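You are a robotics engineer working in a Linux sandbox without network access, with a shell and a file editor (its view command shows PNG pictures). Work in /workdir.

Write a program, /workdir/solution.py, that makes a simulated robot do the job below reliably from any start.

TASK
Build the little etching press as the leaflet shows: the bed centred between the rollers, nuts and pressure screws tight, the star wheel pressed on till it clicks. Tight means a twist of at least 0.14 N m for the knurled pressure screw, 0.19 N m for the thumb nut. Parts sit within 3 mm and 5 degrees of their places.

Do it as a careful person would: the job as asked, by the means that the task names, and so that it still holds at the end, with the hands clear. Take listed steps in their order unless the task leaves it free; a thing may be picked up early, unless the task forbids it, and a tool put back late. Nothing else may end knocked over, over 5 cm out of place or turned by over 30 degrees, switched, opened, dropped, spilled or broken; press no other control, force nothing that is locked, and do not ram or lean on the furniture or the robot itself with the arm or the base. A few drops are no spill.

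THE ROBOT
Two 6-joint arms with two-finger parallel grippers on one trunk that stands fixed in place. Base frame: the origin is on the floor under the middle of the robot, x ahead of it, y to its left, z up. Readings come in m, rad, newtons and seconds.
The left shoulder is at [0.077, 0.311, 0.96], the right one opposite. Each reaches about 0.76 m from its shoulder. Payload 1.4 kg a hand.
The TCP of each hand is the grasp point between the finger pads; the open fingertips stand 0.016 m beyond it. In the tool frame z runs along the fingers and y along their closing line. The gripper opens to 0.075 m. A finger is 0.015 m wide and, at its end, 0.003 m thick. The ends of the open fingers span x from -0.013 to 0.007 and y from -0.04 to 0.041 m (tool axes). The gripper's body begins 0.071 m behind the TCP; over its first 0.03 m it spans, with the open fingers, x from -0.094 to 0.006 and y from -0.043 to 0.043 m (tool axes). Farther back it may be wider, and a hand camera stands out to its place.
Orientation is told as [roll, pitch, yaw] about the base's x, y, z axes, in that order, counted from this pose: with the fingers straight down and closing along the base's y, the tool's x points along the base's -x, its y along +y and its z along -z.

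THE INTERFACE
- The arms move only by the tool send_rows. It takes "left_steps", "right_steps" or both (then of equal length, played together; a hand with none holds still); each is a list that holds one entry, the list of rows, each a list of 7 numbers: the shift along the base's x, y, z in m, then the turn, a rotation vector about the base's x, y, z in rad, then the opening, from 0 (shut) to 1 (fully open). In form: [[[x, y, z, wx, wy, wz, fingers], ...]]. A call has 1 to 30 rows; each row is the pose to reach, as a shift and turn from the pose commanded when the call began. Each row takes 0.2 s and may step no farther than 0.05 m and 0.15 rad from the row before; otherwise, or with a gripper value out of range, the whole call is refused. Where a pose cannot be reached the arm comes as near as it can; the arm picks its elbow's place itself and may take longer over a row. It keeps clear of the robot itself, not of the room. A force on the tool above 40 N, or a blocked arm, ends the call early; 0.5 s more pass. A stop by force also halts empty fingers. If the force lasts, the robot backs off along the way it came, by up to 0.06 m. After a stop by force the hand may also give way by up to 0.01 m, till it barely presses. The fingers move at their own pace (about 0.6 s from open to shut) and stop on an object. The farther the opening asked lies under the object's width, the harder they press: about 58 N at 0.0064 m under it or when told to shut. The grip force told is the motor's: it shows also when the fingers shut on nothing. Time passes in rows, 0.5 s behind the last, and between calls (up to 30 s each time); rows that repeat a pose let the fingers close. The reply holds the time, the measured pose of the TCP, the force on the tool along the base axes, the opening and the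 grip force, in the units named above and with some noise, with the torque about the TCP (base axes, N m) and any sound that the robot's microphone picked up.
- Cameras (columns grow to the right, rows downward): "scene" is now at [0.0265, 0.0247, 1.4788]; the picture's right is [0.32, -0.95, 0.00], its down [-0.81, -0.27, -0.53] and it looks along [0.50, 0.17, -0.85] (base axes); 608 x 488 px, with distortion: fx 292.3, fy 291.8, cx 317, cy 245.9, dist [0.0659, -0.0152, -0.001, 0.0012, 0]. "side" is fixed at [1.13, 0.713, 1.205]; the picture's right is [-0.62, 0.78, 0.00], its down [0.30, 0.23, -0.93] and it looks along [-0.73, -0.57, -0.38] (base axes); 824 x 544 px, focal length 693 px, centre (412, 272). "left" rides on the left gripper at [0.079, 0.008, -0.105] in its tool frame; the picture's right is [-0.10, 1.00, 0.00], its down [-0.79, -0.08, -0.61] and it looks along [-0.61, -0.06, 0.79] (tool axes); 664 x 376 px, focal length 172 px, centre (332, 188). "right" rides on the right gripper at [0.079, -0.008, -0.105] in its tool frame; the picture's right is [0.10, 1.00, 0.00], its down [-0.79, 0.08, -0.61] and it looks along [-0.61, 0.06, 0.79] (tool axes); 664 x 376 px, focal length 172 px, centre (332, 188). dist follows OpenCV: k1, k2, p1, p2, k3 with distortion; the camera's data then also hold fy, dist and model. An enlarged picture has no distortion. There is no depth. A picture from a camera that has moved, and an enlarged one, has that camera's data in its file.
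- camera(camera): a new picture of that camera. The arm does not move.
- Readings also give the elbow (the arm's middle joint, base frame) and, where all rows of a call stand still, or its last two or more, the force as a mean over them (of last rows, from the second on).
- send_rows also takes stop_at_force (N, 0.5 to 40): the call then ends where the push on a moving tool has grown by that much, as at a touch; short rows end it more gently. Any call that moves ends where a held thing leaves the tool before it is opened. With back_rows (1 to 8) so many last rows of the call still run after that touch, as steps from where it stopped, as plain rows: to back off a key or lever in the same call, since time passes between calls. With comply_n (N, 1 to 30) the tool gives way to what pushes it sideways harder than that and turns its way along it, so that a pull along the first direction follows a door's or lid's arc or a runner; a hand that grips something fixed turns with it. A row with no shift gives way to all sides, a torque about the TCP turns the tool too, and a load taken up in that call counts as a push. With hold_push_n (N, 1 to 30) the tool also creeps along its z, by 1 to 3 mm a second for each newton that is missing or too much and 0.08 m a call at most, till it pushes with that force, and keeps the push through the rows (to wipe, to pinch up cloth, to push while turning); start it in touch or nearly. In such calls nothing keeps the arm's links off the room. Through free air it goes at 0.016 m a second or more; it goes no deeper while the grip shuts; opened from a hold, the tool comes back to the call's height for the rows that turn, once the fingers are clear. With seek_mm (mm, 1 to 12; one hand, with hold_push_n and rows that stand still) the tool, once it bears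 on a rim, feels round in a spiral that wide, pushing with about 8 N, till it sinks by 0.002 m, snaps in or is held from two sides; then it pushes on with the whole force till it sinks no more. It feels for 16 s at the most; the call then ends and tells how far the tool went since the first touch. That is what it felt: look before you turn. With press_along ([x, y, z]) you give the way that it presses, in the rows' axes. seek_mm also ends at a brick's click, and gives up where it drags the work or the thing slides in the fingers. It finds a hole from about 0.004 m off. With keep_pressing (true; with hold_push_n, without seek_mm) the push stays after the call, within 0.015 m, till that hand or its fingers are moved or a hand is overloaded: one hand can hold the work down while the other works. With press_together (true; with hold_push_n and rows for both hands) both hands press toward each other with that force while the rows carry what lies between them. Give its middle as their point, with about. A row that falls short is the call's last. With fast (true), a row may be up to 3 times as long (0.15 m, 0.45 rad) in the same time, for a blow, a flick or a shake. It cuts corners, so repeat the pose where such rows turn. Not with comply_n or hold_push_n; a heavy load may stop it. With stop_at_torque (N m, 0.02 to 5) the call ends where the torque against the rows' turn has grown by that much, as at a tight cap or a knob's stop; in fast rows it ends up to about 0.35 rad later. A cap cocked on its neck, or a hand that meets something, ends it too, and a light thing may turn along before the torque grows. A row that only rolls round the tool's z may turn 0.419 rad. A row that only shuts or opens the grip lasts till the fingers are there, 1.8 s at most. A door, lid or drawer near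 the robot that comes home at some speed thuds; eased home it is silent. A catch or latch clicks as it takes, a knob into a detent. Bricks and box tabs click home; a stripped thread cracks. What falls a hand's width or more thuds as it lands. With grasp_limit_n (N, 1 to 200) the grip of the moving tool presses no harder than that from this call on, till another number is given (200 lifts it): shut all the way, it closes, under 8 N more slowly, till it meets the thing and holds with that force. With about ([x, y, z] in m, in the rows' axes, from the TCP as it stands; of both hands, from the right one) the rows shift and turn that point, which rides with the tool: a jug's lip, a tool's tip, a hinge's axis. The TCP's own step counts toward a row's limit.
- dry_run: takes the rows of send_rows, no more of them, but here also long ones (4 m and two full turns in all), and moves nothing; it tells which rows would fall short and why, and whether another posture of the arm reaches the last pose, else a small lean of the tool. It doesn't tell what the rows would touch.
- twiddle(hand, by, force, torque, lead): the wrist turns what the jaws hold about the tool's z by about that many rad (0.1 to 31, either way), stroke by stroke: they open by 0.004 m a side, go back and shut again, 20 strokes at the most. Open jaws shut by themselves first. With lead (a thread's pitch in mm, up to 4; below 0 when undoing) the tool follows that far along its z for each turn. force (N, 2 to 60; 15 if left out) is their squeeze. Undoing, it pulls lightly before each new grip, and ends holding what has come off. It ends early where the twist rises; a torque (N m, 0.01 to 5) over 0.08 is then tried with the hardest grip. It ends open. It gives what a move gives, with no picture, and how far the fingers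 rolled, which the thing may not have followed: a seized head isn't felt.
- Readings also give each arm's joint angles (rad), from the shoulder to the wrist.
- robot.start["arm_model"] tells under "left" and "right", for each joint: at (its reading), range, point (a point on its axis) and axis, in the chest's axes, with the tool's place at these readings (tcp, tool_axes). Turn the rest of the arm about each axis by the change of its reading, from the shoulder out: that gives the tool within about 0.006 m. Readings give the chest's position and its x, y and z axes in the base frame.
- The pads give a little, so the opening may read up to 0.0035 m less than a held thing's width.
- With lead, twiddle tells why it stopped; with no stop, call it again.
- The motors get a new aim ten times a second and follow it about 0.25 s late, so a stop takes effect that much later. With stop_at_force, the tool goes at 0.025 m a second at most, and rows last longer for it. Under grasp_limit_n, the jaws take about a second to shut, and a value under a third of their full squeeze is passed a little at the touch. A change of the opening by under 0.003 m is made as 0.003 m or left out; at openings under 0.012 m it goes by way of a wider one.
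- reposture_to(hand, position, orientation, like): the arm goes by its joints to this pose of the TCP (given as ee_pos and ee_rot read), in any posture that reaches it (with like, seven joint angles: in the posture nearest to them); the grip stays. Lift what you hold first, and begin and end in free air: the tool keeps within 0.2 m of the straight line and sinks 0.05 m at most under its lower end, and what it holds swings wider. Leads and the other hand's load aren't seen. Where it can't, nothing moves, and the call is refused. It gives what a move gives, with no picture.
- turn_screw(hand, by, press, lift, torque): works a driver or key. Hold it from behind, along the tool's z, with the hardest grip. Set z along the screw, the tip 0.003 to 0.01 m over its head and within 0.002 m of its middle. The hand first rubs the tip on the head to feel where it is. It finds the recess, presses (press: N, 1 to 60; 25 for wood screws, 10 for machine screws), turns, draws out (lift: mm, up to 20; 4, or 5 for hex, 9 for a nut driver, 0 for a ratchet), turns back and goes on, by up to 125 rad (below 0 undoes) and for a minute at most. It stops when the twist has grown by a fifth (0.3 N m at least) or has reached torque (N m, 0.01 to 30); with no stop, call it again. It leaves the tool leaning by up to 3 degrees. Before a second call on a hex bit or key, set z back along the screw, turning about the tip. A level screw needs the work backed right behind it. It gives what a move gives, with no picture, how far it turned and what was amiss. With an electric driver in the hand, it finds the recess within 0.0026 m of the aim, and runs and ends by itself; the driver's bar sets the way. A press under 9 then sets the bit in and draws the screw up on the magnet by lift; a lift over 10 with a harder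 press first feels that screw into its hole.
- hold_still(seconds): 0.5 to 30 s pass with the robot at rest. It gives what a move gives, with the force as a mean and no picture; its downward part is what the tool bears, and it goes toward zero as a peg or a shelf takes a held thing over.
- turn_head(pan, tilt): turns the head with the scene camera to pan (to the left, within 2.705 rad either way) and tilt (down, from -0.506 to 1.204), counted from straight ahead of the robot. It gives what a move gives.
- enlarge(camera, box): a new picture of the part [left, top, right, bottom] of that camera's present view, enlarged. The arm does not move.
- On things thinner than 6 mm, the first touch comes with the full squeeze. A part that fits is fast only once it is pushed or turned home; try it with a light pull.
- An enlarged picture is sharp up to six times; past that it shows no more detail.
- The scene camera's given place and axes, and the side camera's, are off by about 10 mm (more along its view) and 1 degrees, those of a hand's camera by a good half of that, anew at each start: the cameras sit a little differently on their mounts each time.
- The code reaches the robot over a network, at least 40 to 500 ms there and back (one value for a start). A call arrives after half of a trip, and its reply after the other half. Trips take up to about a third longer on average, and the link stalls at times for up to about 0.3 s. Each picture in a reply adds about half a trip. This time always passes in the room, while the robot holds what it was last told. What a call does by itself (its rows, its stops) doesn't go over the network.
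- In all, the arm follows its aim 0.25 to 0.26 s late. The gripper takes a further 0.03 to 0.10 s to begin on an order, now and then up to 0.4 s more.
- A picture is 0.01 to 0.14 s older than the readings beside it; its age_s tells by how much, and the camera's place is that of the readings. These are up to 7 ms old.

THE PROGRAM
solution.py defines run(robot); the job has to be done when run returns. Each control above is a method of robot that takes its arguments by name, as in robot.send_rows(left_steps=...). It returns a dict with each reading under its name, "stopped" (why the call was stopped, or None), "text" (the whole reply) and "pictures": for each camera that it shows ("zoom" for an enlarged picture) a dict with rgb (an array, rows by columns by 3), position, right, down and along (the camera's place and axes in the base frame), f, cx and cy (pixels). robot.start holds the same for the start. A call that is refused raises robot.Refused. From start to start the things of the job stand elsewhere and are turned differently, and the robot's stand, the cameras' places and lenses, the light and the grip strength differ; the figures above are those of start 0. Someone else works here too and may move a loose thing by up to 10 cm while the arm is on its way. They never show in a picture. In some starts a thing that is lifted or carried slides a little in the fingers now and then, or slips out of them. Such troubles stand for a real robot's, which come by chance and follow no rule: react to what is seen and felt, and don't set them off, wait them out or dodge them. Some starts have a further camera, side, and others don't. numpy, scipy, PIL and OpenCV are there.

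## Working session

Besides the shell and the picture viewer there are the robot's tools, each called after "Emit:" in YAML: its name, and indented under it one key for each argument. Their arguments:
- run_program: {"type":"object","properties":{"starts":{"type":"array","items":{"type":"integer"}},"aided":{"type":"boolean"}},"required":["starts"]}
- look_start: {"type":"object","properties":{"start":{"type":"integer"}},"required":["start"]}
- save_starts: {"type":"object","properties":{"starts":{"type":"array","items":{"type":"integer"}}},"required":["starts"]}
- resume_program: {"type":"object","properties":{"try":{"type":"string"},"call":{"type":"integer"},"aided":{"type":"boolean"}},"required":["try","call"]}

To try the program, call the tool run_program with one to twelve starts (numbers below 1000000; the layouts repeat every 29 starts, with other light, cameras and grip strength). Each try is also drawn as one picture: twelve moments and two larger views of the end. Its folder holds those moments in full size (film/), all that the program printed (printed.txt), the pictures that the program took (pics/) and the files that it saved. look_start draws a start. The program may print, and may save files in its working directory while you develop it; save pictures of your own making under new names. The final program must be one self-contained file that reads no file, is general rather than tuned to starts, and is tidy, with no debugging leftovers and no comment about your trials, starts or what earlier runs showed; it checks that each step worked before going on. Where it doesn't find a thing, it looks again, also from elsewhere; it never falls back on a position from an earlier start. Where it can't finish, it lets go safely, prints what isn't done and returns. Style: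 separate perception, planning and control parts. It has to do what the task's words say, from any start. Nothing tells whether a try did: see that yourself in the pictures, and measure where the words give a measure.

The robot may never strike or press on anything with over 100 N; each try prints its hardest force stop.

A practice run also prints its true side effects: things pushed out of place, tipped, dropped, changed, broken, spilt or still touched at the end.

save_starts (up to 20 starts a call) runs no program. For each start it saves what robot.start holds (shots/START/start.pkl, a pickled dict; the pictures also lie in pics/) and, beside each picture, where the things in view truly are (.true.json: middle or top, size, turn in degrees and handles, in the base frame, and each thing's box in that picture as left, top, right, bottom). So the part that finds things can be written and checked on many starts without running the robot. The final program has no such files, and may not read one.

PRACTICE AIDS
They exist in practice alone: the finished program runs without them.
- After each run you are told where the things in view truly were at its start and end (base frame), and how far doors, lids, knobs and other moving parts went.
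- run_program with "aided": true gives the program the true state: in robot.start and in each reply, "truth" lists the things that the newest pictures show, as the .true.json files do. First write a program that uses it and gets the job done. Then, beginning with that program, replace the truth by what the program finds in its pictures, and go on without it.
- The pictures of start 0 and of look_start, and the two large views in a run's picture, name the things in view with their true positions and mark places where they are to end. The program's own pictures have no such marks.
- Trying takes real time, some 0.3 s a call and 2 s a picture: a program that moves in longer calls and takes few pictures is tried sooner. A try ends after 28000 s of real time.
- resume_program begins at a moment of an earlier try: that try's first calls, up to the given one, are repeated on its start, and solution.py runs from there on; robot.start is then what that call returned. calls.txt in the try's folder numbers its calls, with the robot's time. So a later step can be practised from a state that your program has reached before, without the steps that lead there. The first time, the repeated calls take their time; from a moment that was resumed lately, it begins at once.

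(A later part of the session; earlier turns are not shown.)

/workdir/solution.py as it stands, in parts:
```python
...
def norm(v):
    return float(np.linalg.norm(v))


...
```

Emit:
run_program:
  starts: [211,212,213,214,215,216,217,218,219,220,221,222]

```text
start 211: the program ran to its end; ended at 2296 s after 1132 calls; force stops 0; side effects: none; picture: runs/071_start211/film.png
truly, at the start (base frame, m): press stand middle [0.5, -0.031, 0.825], turned -92.0 degrees; long drive roller middle [0.375, 0.349, 0.765], turned -20.0 degrees; short pressure roller middle [0.446, 0.322, 0.765], turned 141.0 degrees; press bed middle [0.447, 0.137, 0.751], turned -97.0 degrees; bearing block middle [0.337, 0.014, 0.754], turned 77.0 degrees; bridge middle [0.564, 0.447, 0.748], turned -25.0 degrees; bearing block middle [0.328, -0.225, 0.754], turned -1.0 degrees; bridge middle [0.632, 0.16, 0.748], turned -154.0 degrees; knurled pressure screw middle [0.548, -0.365, 0.768], turned -77.0 degrees; thumb nut middle [0.391, -0.338, 0.747], turned 110.0 degrees; thumb nut middle [0.441, -0.328, 0.747], turned -96.0 degrees; knurled pressure screw middle [0.562, -0.423, 0.768], turned -77.0 degrees; thumb nut middle [0.448, -0.448, 0.747], turned -58.0 degrees; thumb nut middle [0.355, -0.395, 0.747], turned -98.0 degrees; star wheel middle [0.491, -0.204, 0.754], turned -46.0 degrees; roller cradle middle [0.413, 0.341, 0.747], turned -120.0 degrees
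truly, at the end (base frame, m): press stand middle [0.499, -0.031, 0.825], turned -92.0 degrees; long drive roller middle [0.499, -0.042, 0.812], turned -2.0 degrees; short pressure roller middle [0.499, -0.03, 0.854], turned -2.0 degrees; press bed middle [0.499, -0.03, 0.841], turned -92.0 degrees; bearing block middle [0.501, 0.028, 0.874], turned 88.0 degrees; bridge middle [0.501, 0.028, 0.898], turned -92.0 degrees; bearing block middle [0.497, -0.09, 0.874], turned -92.0 degrees; bridge middle [0.497, -0.091, 0.898], turned -92.0 degrees; knurled pressure screw middle [0.497, -0.091, 0.914], turned -34.0 degrees; thumb nut middle [0.453, -0.089, 0.909], turned 104.0 degrees; thumb nut middle [0.457, 0.029, 0.909], turned -88.0 degrees; knurled pressure screw middle [0.501, 0.028, 0.914], turned -4.0 degrees; thumb nut middle [0.541, -0.091, 0.909], turned -51.0 degrees; thumb nut middle [0.545, 0.027, 0.909], turned -91.0 degrees; star wheel middle [0.496, -0.115, 0.812], turned 178.0 degrees; roller cradle middle [0.413, 0.341, 0.747], turned -120.0 degrees
trouble: the bearing block has slid in the fingers
the press is built

start 212: the program ran to its end; ended at 2043 s after 1187 calls; force stops 0; side effects: none; picture: runs/071_start212/film.png
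truly, at the start (base frame, m): press stand middle [0.579, 0.079, 0.825], turned -85.0 degrees; long drive roller middle [0.388, 0.402, 0.765], turned 12.0 degrees; short pressure roller middle [0.463, 0.416, 0.765], turned 172.0 degrees; press bed middle [0.515, 0.232, 0.751], turned -88.0 degrees; bearing block middle [0.378, 0.037, 0.754], turned -92.0 degrees; bridge middle [0.768, 0.449, 0.748], turned -104.0 degrees; bearing block middle [0.371, -0.323, 0.754], turned 84.0 degrees; bridge middle [0.593, 0.475, 0.748], turned 39.0 degrees; knurled pressure screw middle [0.562, -0.207, 0.768], turned -80.0 degrees; thumb nut middle [0.465, -0.14, 0.747], turned 178.0 degrees; thumb nut middle [0.362, -0.206, 0.747], turned -97.0 degrees; knurled pressure screw middle [0.572, -0.266, 0.768], turned -80.0 degrees; thumb nut middle [0.429, -0.296, 0.747], turned -69.0 degrees; thumb nut middle [0.503, -0.267, 0.747], turned -70.0 degrees; star wheel middle [0.617, -0.098, 0.754], turned -1.0 degrees; roller cradle middle [0.425, 0.415, 0.747], turned -89.0 degrees
truly, at the end (base frame, m): press stand middle [0.579, 0.079, 0.825], turned -85.0 degrees; long drive roller middle [0.58, 0.069, 0.812], turned 5.0 degrees; short pressure roller middle [0.579, 0.079, 0.854], turned 5.0 degrees; press bed middle [0.578, 0.08, 0.841], turned -85.0 degrees; bearing block middle [0.574, 0.138, 0.874], turned -85.0 degrees; bridge middle [0.584, 0.021, 0.898], turned -85.0 degrees; bearing block middle [0.585, 0.021, 0.874], turned 95.0 degrees; bridge middle [0.574, 0.138, 0.898], turned 95.0 degrees; knurled pressure screw middle [0.584, 0.021, 0.914], turned -37.0 degrees; thumb nut middle [0.629, 0.025, 0.909], turned -24.0 degrees; thumb nut middle [0.618, 0.142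, 0.909], turned -56.0 degrees; knurled pressure screw middle [0.574, 0.138, 0.914], turned 95.0 degrees; thumb nut middle [0.541, 0.016, 0.909], turned -54.0 degrees; thumb nut middle [0.53, 0.134, 0.909], turned -61.0 degrees; star wheel middle [0.587, -0.004, 0.812], turned 5.0 degrees; roller cradle middle [0.425, 0.415, 0.747], turned -88.0 degrees
trouble: the bridge is not where it was
trouble: the left arm was stopped on its way: stopped in row 4 (left hand): the held thing left the tool; the commanded pose is now the measured one
trouble: the thumb nut is not in the hand
trouble: the pressure screw is not in the hand
the press is built

start 213: the program ran to its end; ended at 1735 s after 1006 calls; force stops 0; side effects: none; picture: runs/071_start213/film.png
truly, at the start (base frame, m): press stand middle [0.404, 0.039, 0.825], turned -98.0 degrees; long drive roller middle [0.293, 0.355, 0.765], turned -2.0 degrees; short pressure roller middle [0.37, 0.35, 0.765], turned 159.0 degrees; press bed middle [0.408, 0.192, 0.751], turned -92.0 degrees; bearing block middle [0.387, -0.415, 0.754], turned -73.0 degrees; bridge middle [0.642, 0.142, 0.748], turned -13.0 degrees; bearing block middle [0.611, -0.005, 0.754], turned 133.0 degrees; bridge middle [0.514, 0.361, 0.748], turned 113.0 degrees; knurled pressure screw middle [0.496, -0.293, 0.768], turned -99.0 degrees; thumb nut middle [0.262, -0.143, 0.747], turned -110.0 degrees; thumb nut middle [0.369, -0.285, 0.747], turned -92.0 degrees; knurled pressure screw middle [0.487, -0.352, 0.768], turned -99.0 degrees; thumb nut middle [0.292, -0.296, 0.747], turned -98.0 degrees; thumb nut middle [0.378, -0.366, 0.747], turned -62.0 degrees; star wheel middle [0.423, -0.147, 0.754],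 turned -50.0 degrees; roller cradle middle [0.333, 0.358, 0.747], turned -102.0 degrees
truly, at the end (base frame, m): press stand middle [0.404, 0.039, 0.825], turned -98.0 degrees; long drive roller middle [0.402, 0.028, 0.812], turned -8.0 degrees; short pressure roller middle [0.404, 0.039, 0.854], turned 172.0 degrees; press bed middle [0.405, 0.039, 0.841], turned 82.0 degrees; bearing block middle [0.396, -0.019, 0.874], turned -98.0 degrees; bridge middle [0.395, -0.02, 0.898], turned -98.0 degrees; bearing block middle [0.412, 0.097, 0.874], turned 82.0 degrees; bridge middle [0.411, 0.097, 0.898], turned 81.0 degrees; knurled pressure screw middle [0.395, -0.02, 0.914], turned -51.0 degrees; thumb nut middle [0.456, 0.091, 0.909], turned -82.0 degrees; thumb nut middle [0.368, 0.103, 0.909], turned -88.0 degrees; knurled pressure screw middle [0.411, 0.097, 0.914], turned -35.0 degrees; thumb nut middle [0.439, -0.026, 0.909], turned -162.0 degrees; thumb nut middle [0.352, -0.013, 0.909], turned -63.0 degrees; star wheel middle [0.392, -0.045, 0.812], turned 172.0 degrees; roller cradle middle [0.332, 0.358, 0.747], turned -102.0 degrees
trouble: the thumb nut is not where it was
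the press is built

start 214: the program ran to its end; ended at 1940 s after 1133 calls; force stops 0; side effects: none; picture: runs/071_start214/film.png
truly, at the start (base frame, m): press stand middle [0.493, 0.095, 0.825], turned -99.0 degrees; long drive roller middle [0.478, 0.439, 0.765], turned -12.0 degrees; short pressure roller middle [0.553, 0.421, 0.765], turned 148.0 degrees; press bed middle [0.482, 0.248, 0.751], turned -91.0 degrees; bearing block middle [0.317, -0.195, 0.754], turned 46.0 degrees; bridge middle [0.728, 0.448, 0.748], turned -9.0 degrees; bearing block middle [0.315, 0.145, 0.754], turned 109.0 degrees; bridge middle [0.664, 0.262, 0.748], turned -21.0 degrees; knurled pressure screw middle [0.552, -0.258, 0.768], turned -70.0 degrees; thumb nut middle [0.338, -0.072, 0.747], turned -84.0 degrees; thumb nut middle [0.38, -0.213, 0.747], turned 157.0 degrees; knurled pressure screw middle [0.573, -0.314, 0.768], turned -70.0 degrees; thumb nut middle [0.391, -0.154, 0.747], turned 174.0 degrees; thumb nut middle [0.443, -0.204, 0.747], turned -61.0 degrees; star wheel middle [0.576, -0.097, 0.754], turned -44.0 degrees; roller cradle middle [0.518, 0.435, 0.747], turned -113.0 degrees
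truly, at the end (base frame, m): press stand middle [0.493, 0.092, 0.825], turned -100.0 degrees; long drive roller middle [0.491, 0.082, 0.812], turned -11.0 degrees; short pressure roller middle [0.493, 0.092, 0.854], turned -11.0 degrees; press bed middle [0.493, 0.093, 0.841], turned -100.0 degrees; bearing block middle [0.483, 0.034, 0.874], turned 80.0 degrees; bridge middle [0.483, 0.033, 0.898], turned -100.0 degrees; bearing block middle [0.503, 0.15, 0.874], turned 80.0 degrees; bridge middle [0.503, 0.15, 0.898], turned -100.0 degrees; knurled pressure screw middle [0.483, 0.033, 0.914], turned -2.0 degrees; thumb nut middle [0.547, 0.142, 0.909], turned -58.0 degrees; thumb nut middle [0.439, 0.042, 0.909], turned 154.0 degrees; knurled pressure screw middle [0.503, 0.15, 0.914], turned -58.0 degrees; thumb nut middle [0.526, 0.026, 0.909], turned -167.0 degrees; thumb nut middle [0.46, 0.158, 0.909], turned -13.0 degrees; star wheel middle [0.477, 0.009, 0.812], turned 169.0 degrees; roller cradle middle [0.518, 0.435, 0.747], turned -112.0 degrees
trouble: the left arm was stopped on its way: stopped in row 5 (left hand): the held thing left the tool; the commanded pose is now the measured one
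trouble: the left arm was stopped on its way: stopped in row 11 (left hand): the held thing left the tool; the commanded pose is now the measured one
trouble: the bridge is not in the hand
trouble: the thumb nut is not where it was
the press is built

start 215: the program ran to its end; ended at 1960 s after 1143 calls; force stops 0; side effects: none; picture: runs/071_start215/film.png
truly, at the start (base frame, m): press stand middle [0.56, 0.033, 0.825], turned 93.0 degrees; long drive roller middle [0.344, 0.372, 0.765], turned 8.0 degrees; short pressure roller middle [0.42, 0.381, 0.765], turned 169.0 degrees; press bed middle [0.486, 0.192, 0.751], turned -96.0 degrees; bearing block middle [0.534, -0.338, 0.754], turned 172.0 degrees; bridge middle [0.674, 0.351, 0.748], turned -143.0 degrees; bearing block middle [0.39, -0.098, 0.754], turned -33.0 degrees; bridge middle [0.538, 0.359, 0.748], turned 20.0 degrees; knurled pressure screw middle [0.643, -0.287, 0.768], turned -80.0 degrees; thumb nut middle [0.399, -0.193, 0.747], turned -16.0 degrees; thumb nut middle [0.316, -0.24, 0.747], turned -89.0 degrees; knurled pressure screw middle [0.654, -0.346, 0.768], turned -80.0 degrees; thumb nut middle [0.419, -0.378, 0.747], turned -102.0 degrees; thumb nut middle [0.373, -0.267, 0.747], turned 9.0 degrees; star wheel middle [0.532, -0.143, 0.754], turned -45.0 degrees; roller cradle middle [0.382, 0.383, 0.747], turned -92.0 degrees
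truly, at the end (base frame, m): press stand middle [0.56, 0.033, 0.825], turned 93.0 degrees; long drive roller middle [0.56, 0.023, 0.812], turned 3.0 degrees; short pressure roller middle [0.56, 0.034, 0.854], turned 3.0 degrees; press bed middle [0.559, 0.035, 0.841], turned -87.0 degrees; bearing block middle [0.557, 0.093, 0.874], turned 93.0 degrees; bridge middle [0.564, -0.026, 0.898], turned -87.0 degrees; bearing block middle [0.563, -0.025, 0.874], turned -87.0 degrees; bridge middle [0.557, 0.092, 0.898], turned 93.0 degrees; knurled pressure screw middle [0.557, 0.092, 0.914], turned -33.0 degrees; thumb nut middle [0.601, 0.095, 0.909], turned 33.0 degrees; thumb nut middle [0.607, -0.023, 0.909], turned -123.0 degrees; knurled pressure screw middle [0.564, -0.026, 0.914], turned -24.0 degrees; thumb nut middle [0.519, -0.028, 0.909], turned -94.0 degrees; thumb nut middle [0.513, 0.09, 0.909], turned 62.0 degrees; star wheel middle [0.564, -0.051, 0.812], turned 3.0 degrees; roller cradle middle [0.381, 0.383, 0.747], turned -92.0 degrees
the press is built

start 216: the program ran to its end; ended at 2274 s after 1249 calls; force stops 0; side effects: none; picture: runs/071_start216/film.png
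truly, at the start (base frame, m): press stand middle [0.619, 0.142, 0.825], turned -96.0 degrees; long drive roller middle [0.427, 0.456, 0.765], turned 48.0 degrees; short pressure roller middle [0.48, 0.511, 0.765], turned -152.0 degrees; press bed middle [0.492, 0.306, 0.751], turned -95.0 degrees; bearing block middle [0.419, 0.088, 0.754], turned 30.0 degrees; bridge middle [0.682, 0.534, 0.748], turned 78.0 degrees; bearing block middle [0.35, 0.111, 0.754], turned -119.0 degrees; bridge middle [0.703, 0.327, 0.748], turned -2.0 degrees; knurled pressure screw middle [0.67, -0.199, 0.768], turned -58.0 degrees; thumb nut middle [0.427, -0.046, 0.747], turned -72.0 degrees; thumb nut middle [0.379, -0.169, 0.747], turned -10.0 degrees; knurled pressure screw middle [0.701, -0.25, 0.768], turned -58.0 degrees; thumb nut middle [0.47, -0.279, 0.747], turned -107.0 degrees; thumb nut middle [0.391, -0.218, 0.747], turned -80.0 degrees; star wheel middle [0.552, -0.042, 0.754], turned -41.0 degrees; roller cradle middle [0.45, 0.488, 0.747], turned -53.0 degrees
truly, at the end (base frame, m): press stand middle [0.619, 0.142, 0.825], turned -96.0 degrees; long drive roller middle [0.618, 0.131, 0.812], turned -6.0 degrees; short pressure roller middle [0.619, 0.142, 0.854], turned -6.0 degrees; press bed middle [0.618, 0.143, 0.841], turned -96.0 degrees; bearing block middle [0.625, 0.201, 0.874], turned 84.0 degrees; bridge middle [0.624, 0.201, 0.898], turned 84.0 degrees; bearing block middle [0.613, 0.084, 0.874], turned -96.0 degrees; bridge middle [0.613, 0.084, 0.898], turned 85.0 degrees; knurled pressure screw middle [0.624, 0.201, 0.914], turned 9.0 degrees; thumb nut middle [0.657, 0.079, 0.909], turned -24.0 degrees; thumb nut middle [0.668, 0.196, 0.909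], turned 27.0 degrees; knurled pressure screw middle [0.613, 0.084, 0.914], turned -2.0 degrees; thumb nut middle [0.569, 0.088, 0.909], turned -96.0 degrees; thumb nut middle [0.581, 0.205, 0.909], turned -21.0 degrees; star wheel middle [0.61, 0.058, 0.812], turned -6.0 degrees; roller cradle middle [0.45, 0.488, 0.747], turned -53.0 degrees
the press is built

start 217: the program ran to its end; ended at 2081 s after 1141 calls; force stops 0; side effects: none; picture: runs/071_start217/film.png
truly, at the start (base frame, m): press stand middle [0.504, -0.012, 0.825], turned 97.0 degrees; long drive roller middle [0.448, 0.307, 0.765], turned -15.0 degrees; short pressure roller middle [0.522, 0.285, 0.765], turned 145.0 degrees; press bed middle [0.477, 0.145, 0.751], turned -88.0 degrees; bearing block middle [0.34, 0.04, 0.754], turned -147.0 degrees; bridge middle [0.733, 0.309, 0.748], turned -26.0 degrees; bearing block middle [0.409, -0.433, 0.754], turned 157.0 degrees; bridge middle [0.657, 0.241, 0.748], turned -5.0 degrees; knurled pressure screw middle [0.539, -0.357, 0.768], turned -83.0 degrees; thumb nut middle [0.385, -0.174, 0.747], turned -111.0 degrees; thumb nut middle [0.391, -0.317, 0.747], turned -116.0 degrees; knurled pressure screw middle [0.547, -0.416, 0.768], turned -83.0 degrees; thumb nut middle [0.34, -0.359, 0.747], turned 175.0 degrees; thumb nut middle [0.439, -0.358, 0.747], turned -85.0 degrees; star wheel middle [0.582, -0.218, 0.754], turned -49.0 degrees; roller cradle middle [0.488, 0.301, 0.747], turned -116.0 degrees
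truly, at the end (base frame, m): press stand middle [0.504, -0.011, 0.825], turned 97.0 degrees; long drive roller middle [0.506, -0.022, 0.812], turned 7.0 degrees; short pressure roller middle [0.504, -0.012, 0.854], turned 7.0 degrees; press bed middle [0.503, -0.012, 0.841], turned -83.0 degrees; bearing block middle [0.497, 0.047, 0.874], turned -83.0 degrees; bridge middle [0.512, -0.07, 0.898], turned -82.0 degrees; bearing block middle [0.512, -0.07, 0.874], turned 97.0 degrees; bridge middle [0.497, 0.047, 0.898], turned -83.0 degrees; knurled pressure screw middle [0.512, -0.07, 0.914], turned -47.0 degrees; thumb nut middle [0.54, 0.053, 0.909], turned -67.0 degrees; thumb nut middle [0.468, -0.076, 0.909], turned -90.0 degrees; knurled pressure screw middle [0.497, 0.047, 0.914], turned -27.0 degrees; thumb nut middle [0.556, -0.064, 0.909], turned -105.0 degrees; thumb nut middle [0.453, 0.041, 0.909], turned -72.0 degrees; star wheel middle [0.515, -0.095, 0.812], turned -173.0 degrees; roller cradle middle [0.487, 0.301, 0.747], turned -115.0 degrees
the press is built

start 218: the program ran to its end; ended at 1993 s after 1052 calls; force stops 0; side effects: none; picture: runs/071_start218/film.png
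truly, at the start (base frame, m): press stand middle [0.454, 0.088, 0.825], turned -95.0 degrees; long drive roller middle [0.355, 0.392, 0.765], turned 22.0 degrees; short pressure roller middle [0.427, 0.42, 0.765], turned -177.0 degrees; press bed middle [0.517, 0.257, 0.751], turned -90.0 degrees; bearing block middle [0.658, 0.12, 0.754], turned -77.0 degrees; bridge middle [0.548, 0.486, 0.748], turned 165.0 degrees; bearing block middle [0.415, -0.052, 0.754], turned 156.0 degrees; bridge middle [0.556, 0.35, 0.748], turned 76.0 degrees; knurled pressure screw middle [0.582, -0.24, 0.768], turned -77.0 degrees; thumb nut middle [0.406, -0.117, 0.747], turned -80.0 degrees; thumb nut middle [0.395, -0.195, 0.747], turned -76.0 degrees; knurled pressure screw middle [0.595, -0.298, 0.768], turned -77.0 degrees; thumb nut middle [0.484, -0.276, 0.747], turned -62.0 degrees; thumb nut middle [0.404, -0.267, 0.747], turned -164.0 degrees; star wheel middle [0.547, -0.095, 0.754], turned -51.0 degrees; roller cradle middle [0.39, 0.412, 0.747], turned -78.0 degrees
truly, at the end (base frame, m): press stand middle [0.454, 0.088, 0.825], turned -95.0 degrees; long drive roller middle [0.453, 0.078, 0.812], turned -5.0 degrees; short pressure roller middle [0.454, 0.09, 0.854], turned -5.0 degrees; press bed middle [0.455, 0.09, 0.841], turned -95.0 degrees; bearing block middle [0.459, 0.148, 0.874], turned -95.0 degrees; bridge middle [0.448, 0.03, 0.898], turned 85.0 degrees; bearing block middle [0.449, 0.03, 0.874], turned 85.0 degrees; bridge middle [0.46, 0.147, 0.898], turned 85.0 degrees; knurled pressure screw middle [0.46, 0.147, 0.914], turned -32.0 degrees; thumb nut middle [0.503, 0.143, 0.909], turned -34.0 degrees; thumb nut middle [0.492, 0.026, 0.909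], turned -20.0 degrees; knurled pressure screw middle [0.448, 0.03, 0.914], turned -11.0 degrees; thumb nut middle [0.415, 0.151, 0.909], turned -78.0 degrees; thumb nut middle [0.405, 0.034, 0.909], turned -160.0 degrees; star wheel middle [0.446, 0.005, 0.812], turned 175.0 degrees; roller cradle middle [0.389, 0.412, 0.747], turned -78.0 degrees
trouble: the bed is not where it was
the press is built

start 219: the program ran to its end; ended at 2043 s after 1118 calls; force stops 0; side effects: none; picture: runs/071_start219/film.png
truly, at the start (base frame, m): press stand middle [0.536, 0.049, 0.825], turned -92.0 degrees; long drive roller middle [0.387, 0.387, 0.765], turned -2.0 degrees; short pressure roller middle [0.464, 0.384, 0.765], turned 159.0 degrees; press bed middle [0.487, 0.2, 0.751], turned -84.0 degrees; bearing block middle [0.321, 0.099, 0.754], turned 90.0 degrees; bridge middle [0.542, 0.411, 0.748], turned -3.0 degrees; bearing block middle [0.508, -0.458, 0.754], turned -115.0 degrees; bridge middle [0.66, 0.254, 0.748], turned -166.0 degrees; knurled pressure screw middle [0.564, -0.297, 0.768], turned -99.0 degrees; thumb nut middle [0.306, -0.162, 0.747], turned -89.0 degrees; thumb nut middle [0.566, -0.174, 0.747], turned -110.0 degrees; knurled pressure screw middle [0.555, -0.356, 0.768], turned -99.0 degrees; thumb nut middle [0.437, -0.263, 0.747], turned -85.0 degrees; thumb nut middle [0.554, -0.22, 0.747], turned -84.0 degrees; star wheel middle [0.44, -0.12, 0.754], turned -157.0 degrees; roller cradle middle [0.427, 0.391, 0.747], turned -102.0 degrees
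truly, at the end (base frame, m): press stand middle [0.536, 0.048, 0.825], turned -92.0 degrees; long drive roller middle [0.536, 0.038, 0.812], turned -3.0 degrees; short pressure roller middle [0.536, 0.049, 0.854], turned -2.0 degrees; press bed middle [0.535, 0.049, 0.841], turned -93.0 degrees; bearing block middle [0.539, 0.107, 0.874], turned 88.0 degrees; bridge middle [0.539, 0.108, 0.898], turned -92.0 degrees; bearing block middle [0.534, -0.011, 0.874], turned -92.0 degrees; bridge middle [0.533, -0.011, 0.898], turned -92.0 degrees; knurled pressure screw middle [0.539, 0.108, 0.914], turned -49.0 degrees; thumb nut middle [0.583, 0.105, 0.909], turned -1.0 degrees; thumb nut middle [0.495, 0.109, 0.909], turned -137.0 degrees; knurled pressure screw middle [0.533, -0.011, 0.914], turned -46.0 degrees; thumb nut middle [0.578, -0.012, 0.909], turned -70.0 degrees; thumb nut middle [0.49, -0.009, 0.909], turned -75.0 degrees; star wheel middle [0.532, -0.036, 0.812], turned 177.0 degrees; roller cradle middle [0.426, 0.391, 0.747], turned -101.0 degrees
the press is built

start 220: the program ran to its end; ended at 2549 s after 1486 calls; force stops 0; side effects: none; picture: runs/071_start220/film.png
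truly, at the start (base frame, m): press stand middle [0.584, -0.02, 0.825], turned -97.0 degrees; long drive roller middle [0.49, 0.316, 0.765], turned 9.0 degrees; short pressure roller middle [0.566, 0.326, 0.765], turned 169.0 degrees; press bed middle [0.527, 0.159, 0.751], turned -94.0 degrees; bearing block middle [0.423, -0.099, 0.754], turned 33.0 degrees; bridge middle [0.735, 0.446, 0.748], turned 25.0 degrees; bearing block middle [0.489, -0.197, 0.754], turned 125.0 degrees; bridge middle [0.786, 0.306, 0.748], turned 77.0 degrees; knurled pressure screw middle [0.696, -0.371, 0.768], turned -96.0 degrees; thumb nut middle [0.462, -0.327, 0.747], turned -117.0 degrees; thumb nut middle [0.513, -0.299, 0.747], turned -98.0 degrees; knurled pressure screw middle [0.689, -0.431, 0.768], turned -96.0 degrees; thumb nut middle [0.561, -0.423, 0.747], turned -96.0 degrees; thumb nut middle [0.414, -0.354, 0.747], turned -103.0 degrees; star wheel middle [0.664, -0.239, 0.754], turned -39.0 degrees; roller cradle middle [0.528, 0.327, 0.747], turned -91.0 degrees
truly, at the end (base frame, m): press stand middle [0.581, -0.015, 0.825], turned -95.0 degrees; long drive roller middle [0.58, -0.026, 0.812], turned 175.0 degrees; short pressure roller middle [0.581, -0.015, 0.854], turned -4.0 degrees; press bed middle [0.582, -0.014, 0.841], turned -95.0 degrees; bearing block middle [0.586, 0.044, 0.874], turned -94.0 degrees; bridge middle [0.586, 0.044, 0.898], turned 86.0 degrees; bearing block middle [0.577, -0.074, 0.874], turned 85.0 degrees; bridge middle [0.576, -0.074, 0.898], turned 85.0 degrees; knurled pressure screw middle [0.576, -0.074, 0.914], turned -53.0 degrees; thumb nut middle [0.63, 0.04, 0.909], turned -98.0 degrees; thumb nut middle [0.542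, 0.047, 0.909], turned 171.0 degrees; knurled pressure screw middle [0.586, 0.044, 0.914], turned -43.0 degrees; thumb nut middle [0.532, -0.07, 0.909], turned -74.0 degrees; thumb nut middle [0.62, -0.077, 0.909], turned -88.0 degrees; star wheel middle [0.574, -0.099, 0.812], turned 175.0 degrees
trouble: the bearing block is not in the hand
trouble: the bearing block is not in the hand
trouble: the bridge is not in the hand
trouble: the left arm was stopped on its way: stopped in row 6 (left hand): the held thing left the tool; the commanded pose is now the measured one
trouble: the stand is not where it was
the press is built

start 221: the program ran to its end; ended at 1819 s after 1089 calls; force stops 0; side effects: none; picture: runs/071_start221/film.png
truly, at the start (base frame, m): press stand middle [0.537, 0.154, 0.825], turned -86.0 degrees; long drive roller middle [0.402, 0.478, 0.765], turned 9.0 degrees; short pressure roller middle [0.478, 0.489, 0.765], turned 170.0 degrees; press bed middle [0.463, 0.314, 0.751], turned -93.0 degrees; bearing block middle [0.362, 0.026, 0.754], turned 83.0 degrees; bridge middle [0.652, 0.377, 0.748], turned 137.0 degrees; bearing block middle [0.366, 0.085, 0.754], turned 84.0 degrees; bridge middle [0.717, 0.266, 0.748], turned 137.0 degrees; knurled pressure screw middle [0.609, -0.22, 0.768], turned -90.0 degrees; thumb nut middle [0.43, -0.121, 0.747], turned -101.0 degrees; thumb nut middle [0.51, -0.145, 0.747], turned -92.0 degrees; knurled pressure screw middle [0.609, -0.28, 0.768], turned -90.0 degrees; thumb nut middle [0.448, -0.203, 0.747], turned -59.0 degrees; thumb nut middle [0.363, -0.151, 0.747], turned -95.0 degrees; star wheel middle [0.678, -0.023, 0.754], turned -36.0 degrees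; roller cradle middle [0.44, 0.489, 0.747], turned -91.0 degrees
truly, at the end (base frame, m): press stand middle [0.536, 0.154, 0.825], turned -86.0 degrees; long drive roller middle [0.537, 0.143, 0.812], turned 4.0 degrees; short pressure roller middle [0.536, 0.153, 0.854], turned 4.0 degrees; press bed middle [0.537, 0.153, 0.841], turned -86.0 degrees; bearing block middle [0.532, 0.213, 0.874], turned 94.0 degrees; bridge middle [0.532, 0.213, 0.898], turned 95.0 degrees; bearing block middle [0.541, 0.095, 0.874], turned 94.0 degrees; bridge middle [0.541, 0.096, 0.898], turned 94.0 degrees; knurled pressure screw middle [0.541, 0.096, 0.914], turned -30.0 degrees; thumb nut middle [0.585, 0.098, 0.909], turned -52.0 degrees; thumb nut middle [0.488, 0.209, 0.909], turned -46.0 degrees; knurled pressure screw middle [0.532, 0.213, 0.914], turned -58.0 degrees; thumb nut middle [0.497, 0.092, 0.909], turned -32.0 degrees; thumb nut middle [0.575, 0.216, 0.909], turned -74.0 degrees; star wheel middle [0.542, 0.07, 0.812], turned 4.0 degrees; roller cradle middle [0.439, 0.489, 0.747], turned -91.0 degrees
trouble: the bed is not where it was
the press is built

start 222: the program ran to its end; ended at 1920 s after 1187 calls; force stops 0; side effects: none; picture: runs/071_start222/film.png
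truly, at the start (base frame, m): press stand middle [0.52, 0.098, 0.825], turned -89.0 degrees; long drive roller middle [0.405, 0.445, 0.765], turned 6.0 degrees; short pressure roller middle [0.482, 0.451, 0.765], turned 166.0 degrees; press bed middle [0.427, 0.236, 0.751], turned -89.0 degrees; bearing block middle [0.374, -0.083, 0.754], turned -49.0 degrees; bridge middle [0.643, 0.306, 0.748], turned -12.0 degrees; bearing block middle [0.514, -0.32, 0.754], turned 173.0 degrees; bridge middle [0.612, 0.544, 0.748], turned -34.0 degrees; knurled pressure screw middle [0.641, -0.25, 0.768], turned -107.0 degrees; thumb nut middle [0.389, -0.197, 0.747], turned -33.0 degrees; thumb nut middle [0.398, -0.13, 0.747], turned -93.0 degrees; knurled pressure screw middle [0.623, -0.308, 0.768], turned -107.0 degrees; thumb nut middle [0.373, -0.279, 0.747], turned -97.0 degrees; thumb nut middle [0.453, -0.292, 0.747], turned -75.0 degrees; star wheel middle [0.548, -0.099, 0.754], turned 105.0 degrees; roller cradle middle [0.444, 0.454, 0.747], turned -95.0 degrees
truly, at the end (base frame, m): press stand middle [0.52, 0.097, 0.825], turned -90.0 degrees; long drive roller middle [0.52, 0.086, 0.812], turned 0.0 degrees; short pressure roller middle [0.52, 0.097, 0.854], turned 0.0 degrees; press bed middle [0.52, 0.098, 0.841], turned -90.0 degrees; bearing block middle [0.519, 0.156, 0.874], turned -90.0 degrees; bridge middle [0.52, 0.038, 0.898], turned -90.0 degrees; bearing block middle [0.52, 0.038, 0.874], turned 90.0 degrees; bridge middle [0.52, 0.156, 0.898], turned -89.0 degrees; knurled pressure screw middle [0.52, 0.038, 0.914], turned -71.0 degrees; thumb nut middle [0.564, 0.038, 0.909], turned 13.0 degrees; thumb nut middle [0.563, 0.156, 0.909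], turned -33.0 degrees; knurled pressure screw middle [0.52, 0.156, 0.914], turned -56.0 degrees; thumb nut middle [0.476, 0.038, 0.909], turned -90.0 degrees; thumb nut middle [0.475, 0.156, 0.909], turned -62.0 degrees; star wheel middle [0.52, 0.013, 0.812], turned 0.0 degrees; roller cradle middle [0.444, 0.454, 0.747], turned -94.0 degrees
trouble: the bearing block is not in the hand
trouble: the pressure screw is not in the hand
the press is built
```

```bash
cd /workdir; cat > /tmp/chk.py <<'E'
import numpy as np
# stand x,y,yaw | drive, pressure, bed, block, bridge, block, bridge, screw, nut, nut, screw, nut, nut, wheel
D={211:"499 -31 -92 499 -42 499 -30 499 -30 501 28 501 28 497 -90 497 -91 497 -91 453 -89 457 29 501 28 541 -91 545 27 496 -115",
212:"579 79 -85 580 69 579 79 578 80 574 138 584 21 585 21 574 138 584 21 629 25 618 142 574 138 541 16 530 134 587 -4",
213:"404 39 -98 402 28 404 39 405 39 396 -19 395 -20 412 97 411 97 395 -20 456 91 368 103 411 97 439 -26 352 -13 392 -45",
214:"493 92 -100 491 82 493 92 493 93 483 34 483 33 503 150 503 150 483 33 547 142 439 42 503 150 526 26 460 158 477 9",
215:"560 33 -87 560 23 560 34 559 35 557 93 564 -26 563 -25 557 92 557 92 601 95 607 -23 564 -26 519 -28 513 90 564 -51",
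216:"619 142 -96 618 131 619 142 618 143 625 201 624 201 613 84 613 84 624 201 657 79 668 196 613 84 569 88 581 205 610 58",
217:"504 -11 -83 506 -22 504 -12 503 -12 497 47 512 -70 512 -70 497 47 512 -70 540 53 468 -76 497 47 556 -64 453 41 515 -95",
218:"454 88 -95 453 78 454 90 455 90 459 148 448 30 449 30 460 147 460 147 503 143 492 26 448 30 415 151 405 34 446 5",
219:"536 48 -92 536 38 536 49 535 49 539 107 539 108 534 -11 533 -11 539 108 583 105 495 109 533 -11 578 -12 490 -9 532 -36",
220:"581 -15 -95 580 -26 581 -15 582 -14 586 44 586 44 577 -74 576 -74 576 -74 630 40 542 47 586 44 532 -70 620 -77 574 -99",
221:"536 154 -86 537 143 536 153 537 153 532 213 532 213 541 95 541 96 541 96 585 98 488 209 532 213 497 92 575 216 542 70",
222:"520 97 -90 520 86 520 97 520 98 519 156 520 38 520 38 520 156 520 38 564 38 563 156 520 156 476 38 475 156 520 13"}
names="drive pressure bed block bridge block bridge screw nut nut screw nut nut wheel".split()
G=dict(drive=[(0,-11)],pressure=[(0,0)],bed=[(0,0)],wheel=[(0,-84)],nut=[(x,y) for x in(44,-44) for y in(59,-59)])
for s,t in D.items():
    v=np.array(t.split(),float);a=np.radians(v[2]+90);R=np.array([[np.cos(a),-np.sin(a)],[np.sin(a),np.cos(a)]])
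    p=(v[3:].reshape(-1,2)-v[:2])@R
    e=[np.linalg.norm(np.array(G.get(n,[(0,59),(0,-59)]))-q,axis=1).min() for n,q in zip(names,p)]
    print(s,'worst %.1f mm (%s), bed %.1f, wheel %.1f'%(max(e),names[int(np.argmax(e))],e[2],e[-1]))
E
python /tmp/chk.py; cmp solution.py dev/final_071.py && cmp solution.py runs/071_start222/solution.py && echo "same file"; grep -nE "open\(|pickle|truth|log\(|/workdir|snapshot|# resume" solution.py; sed -n 1,14p solution.py
```

```text
211 worst 1.0 mm (bridge), bed 1.0, wheel 0.1
212 worst 1.4 mm (bed), bed 1.4, wheel 1.0
213 worst 1.3 mm (bridge), bed 1.0, wheel 0.9
214 worst 1.4 mm (wheel), bed 1.0, wheel 1.4
215 worst 2.2 mm (bed), bed 2.2, wheel 0.4
216 worst 1.4 mm (bed), bed 1.4, wheel 0.5
217 worst 1.4 mm (bed), bed 1.4, wheel 1.0
218 worst 2.2 mm (bed), bed 2.2, wheel 1.0
219 worst 1.4 mm (bed), bed 1.4, wheel 1.1
220 worst 1.4 mm (bed), bed 1.4, wheel 0.5
221 worst 1.4 mm (bed), bed 1.4, wheel 0.2
222 worst 1.0 mm (bed), bed 1.0, wheel 0.0
same file
595:            self._tones[blur] = np.log(smooth + 30)
939:    red, green, blue = np.log((cv2.GaussianBlur(rgb, (0, 0), 0.8) + 5.0) / (table_colour + 5.0)).transpose(2, 0, 1)
"""Builds the little etching press: rollers, bed, bearing blocks, bridges, nuts, screws, star wheel."""
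import contextlib
import itertools
import math

import cv2
import numpy as np
from scipy.spatial.transform import Rotation


# ======================================================================================
# Geometry: rigid transforms and the kinematics of the arms
# ======================================================================================
HANDS = ("left", "right")
```

View /workdir/runs/071_start220/film.png

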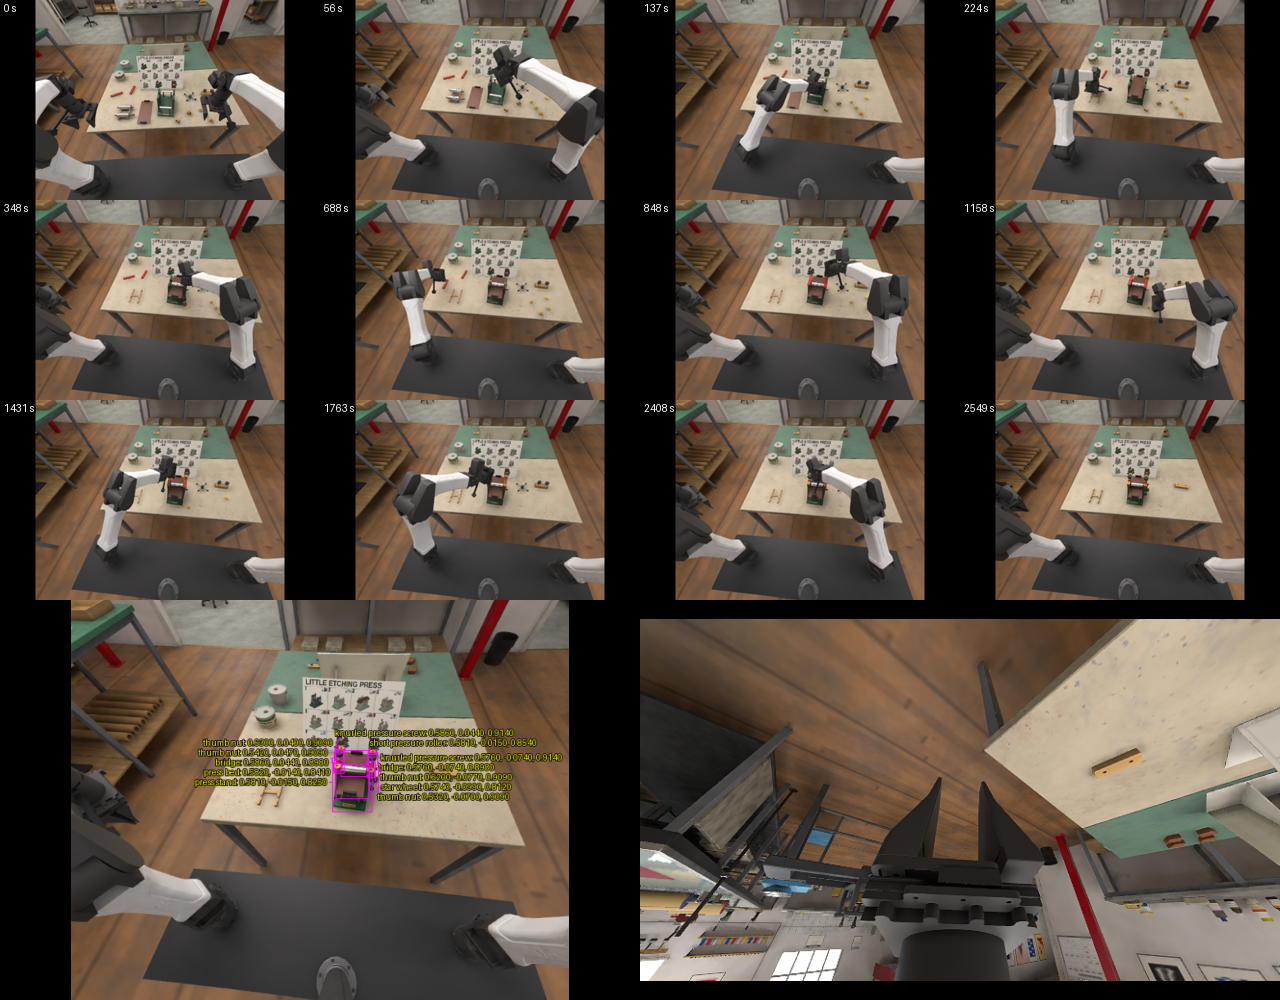

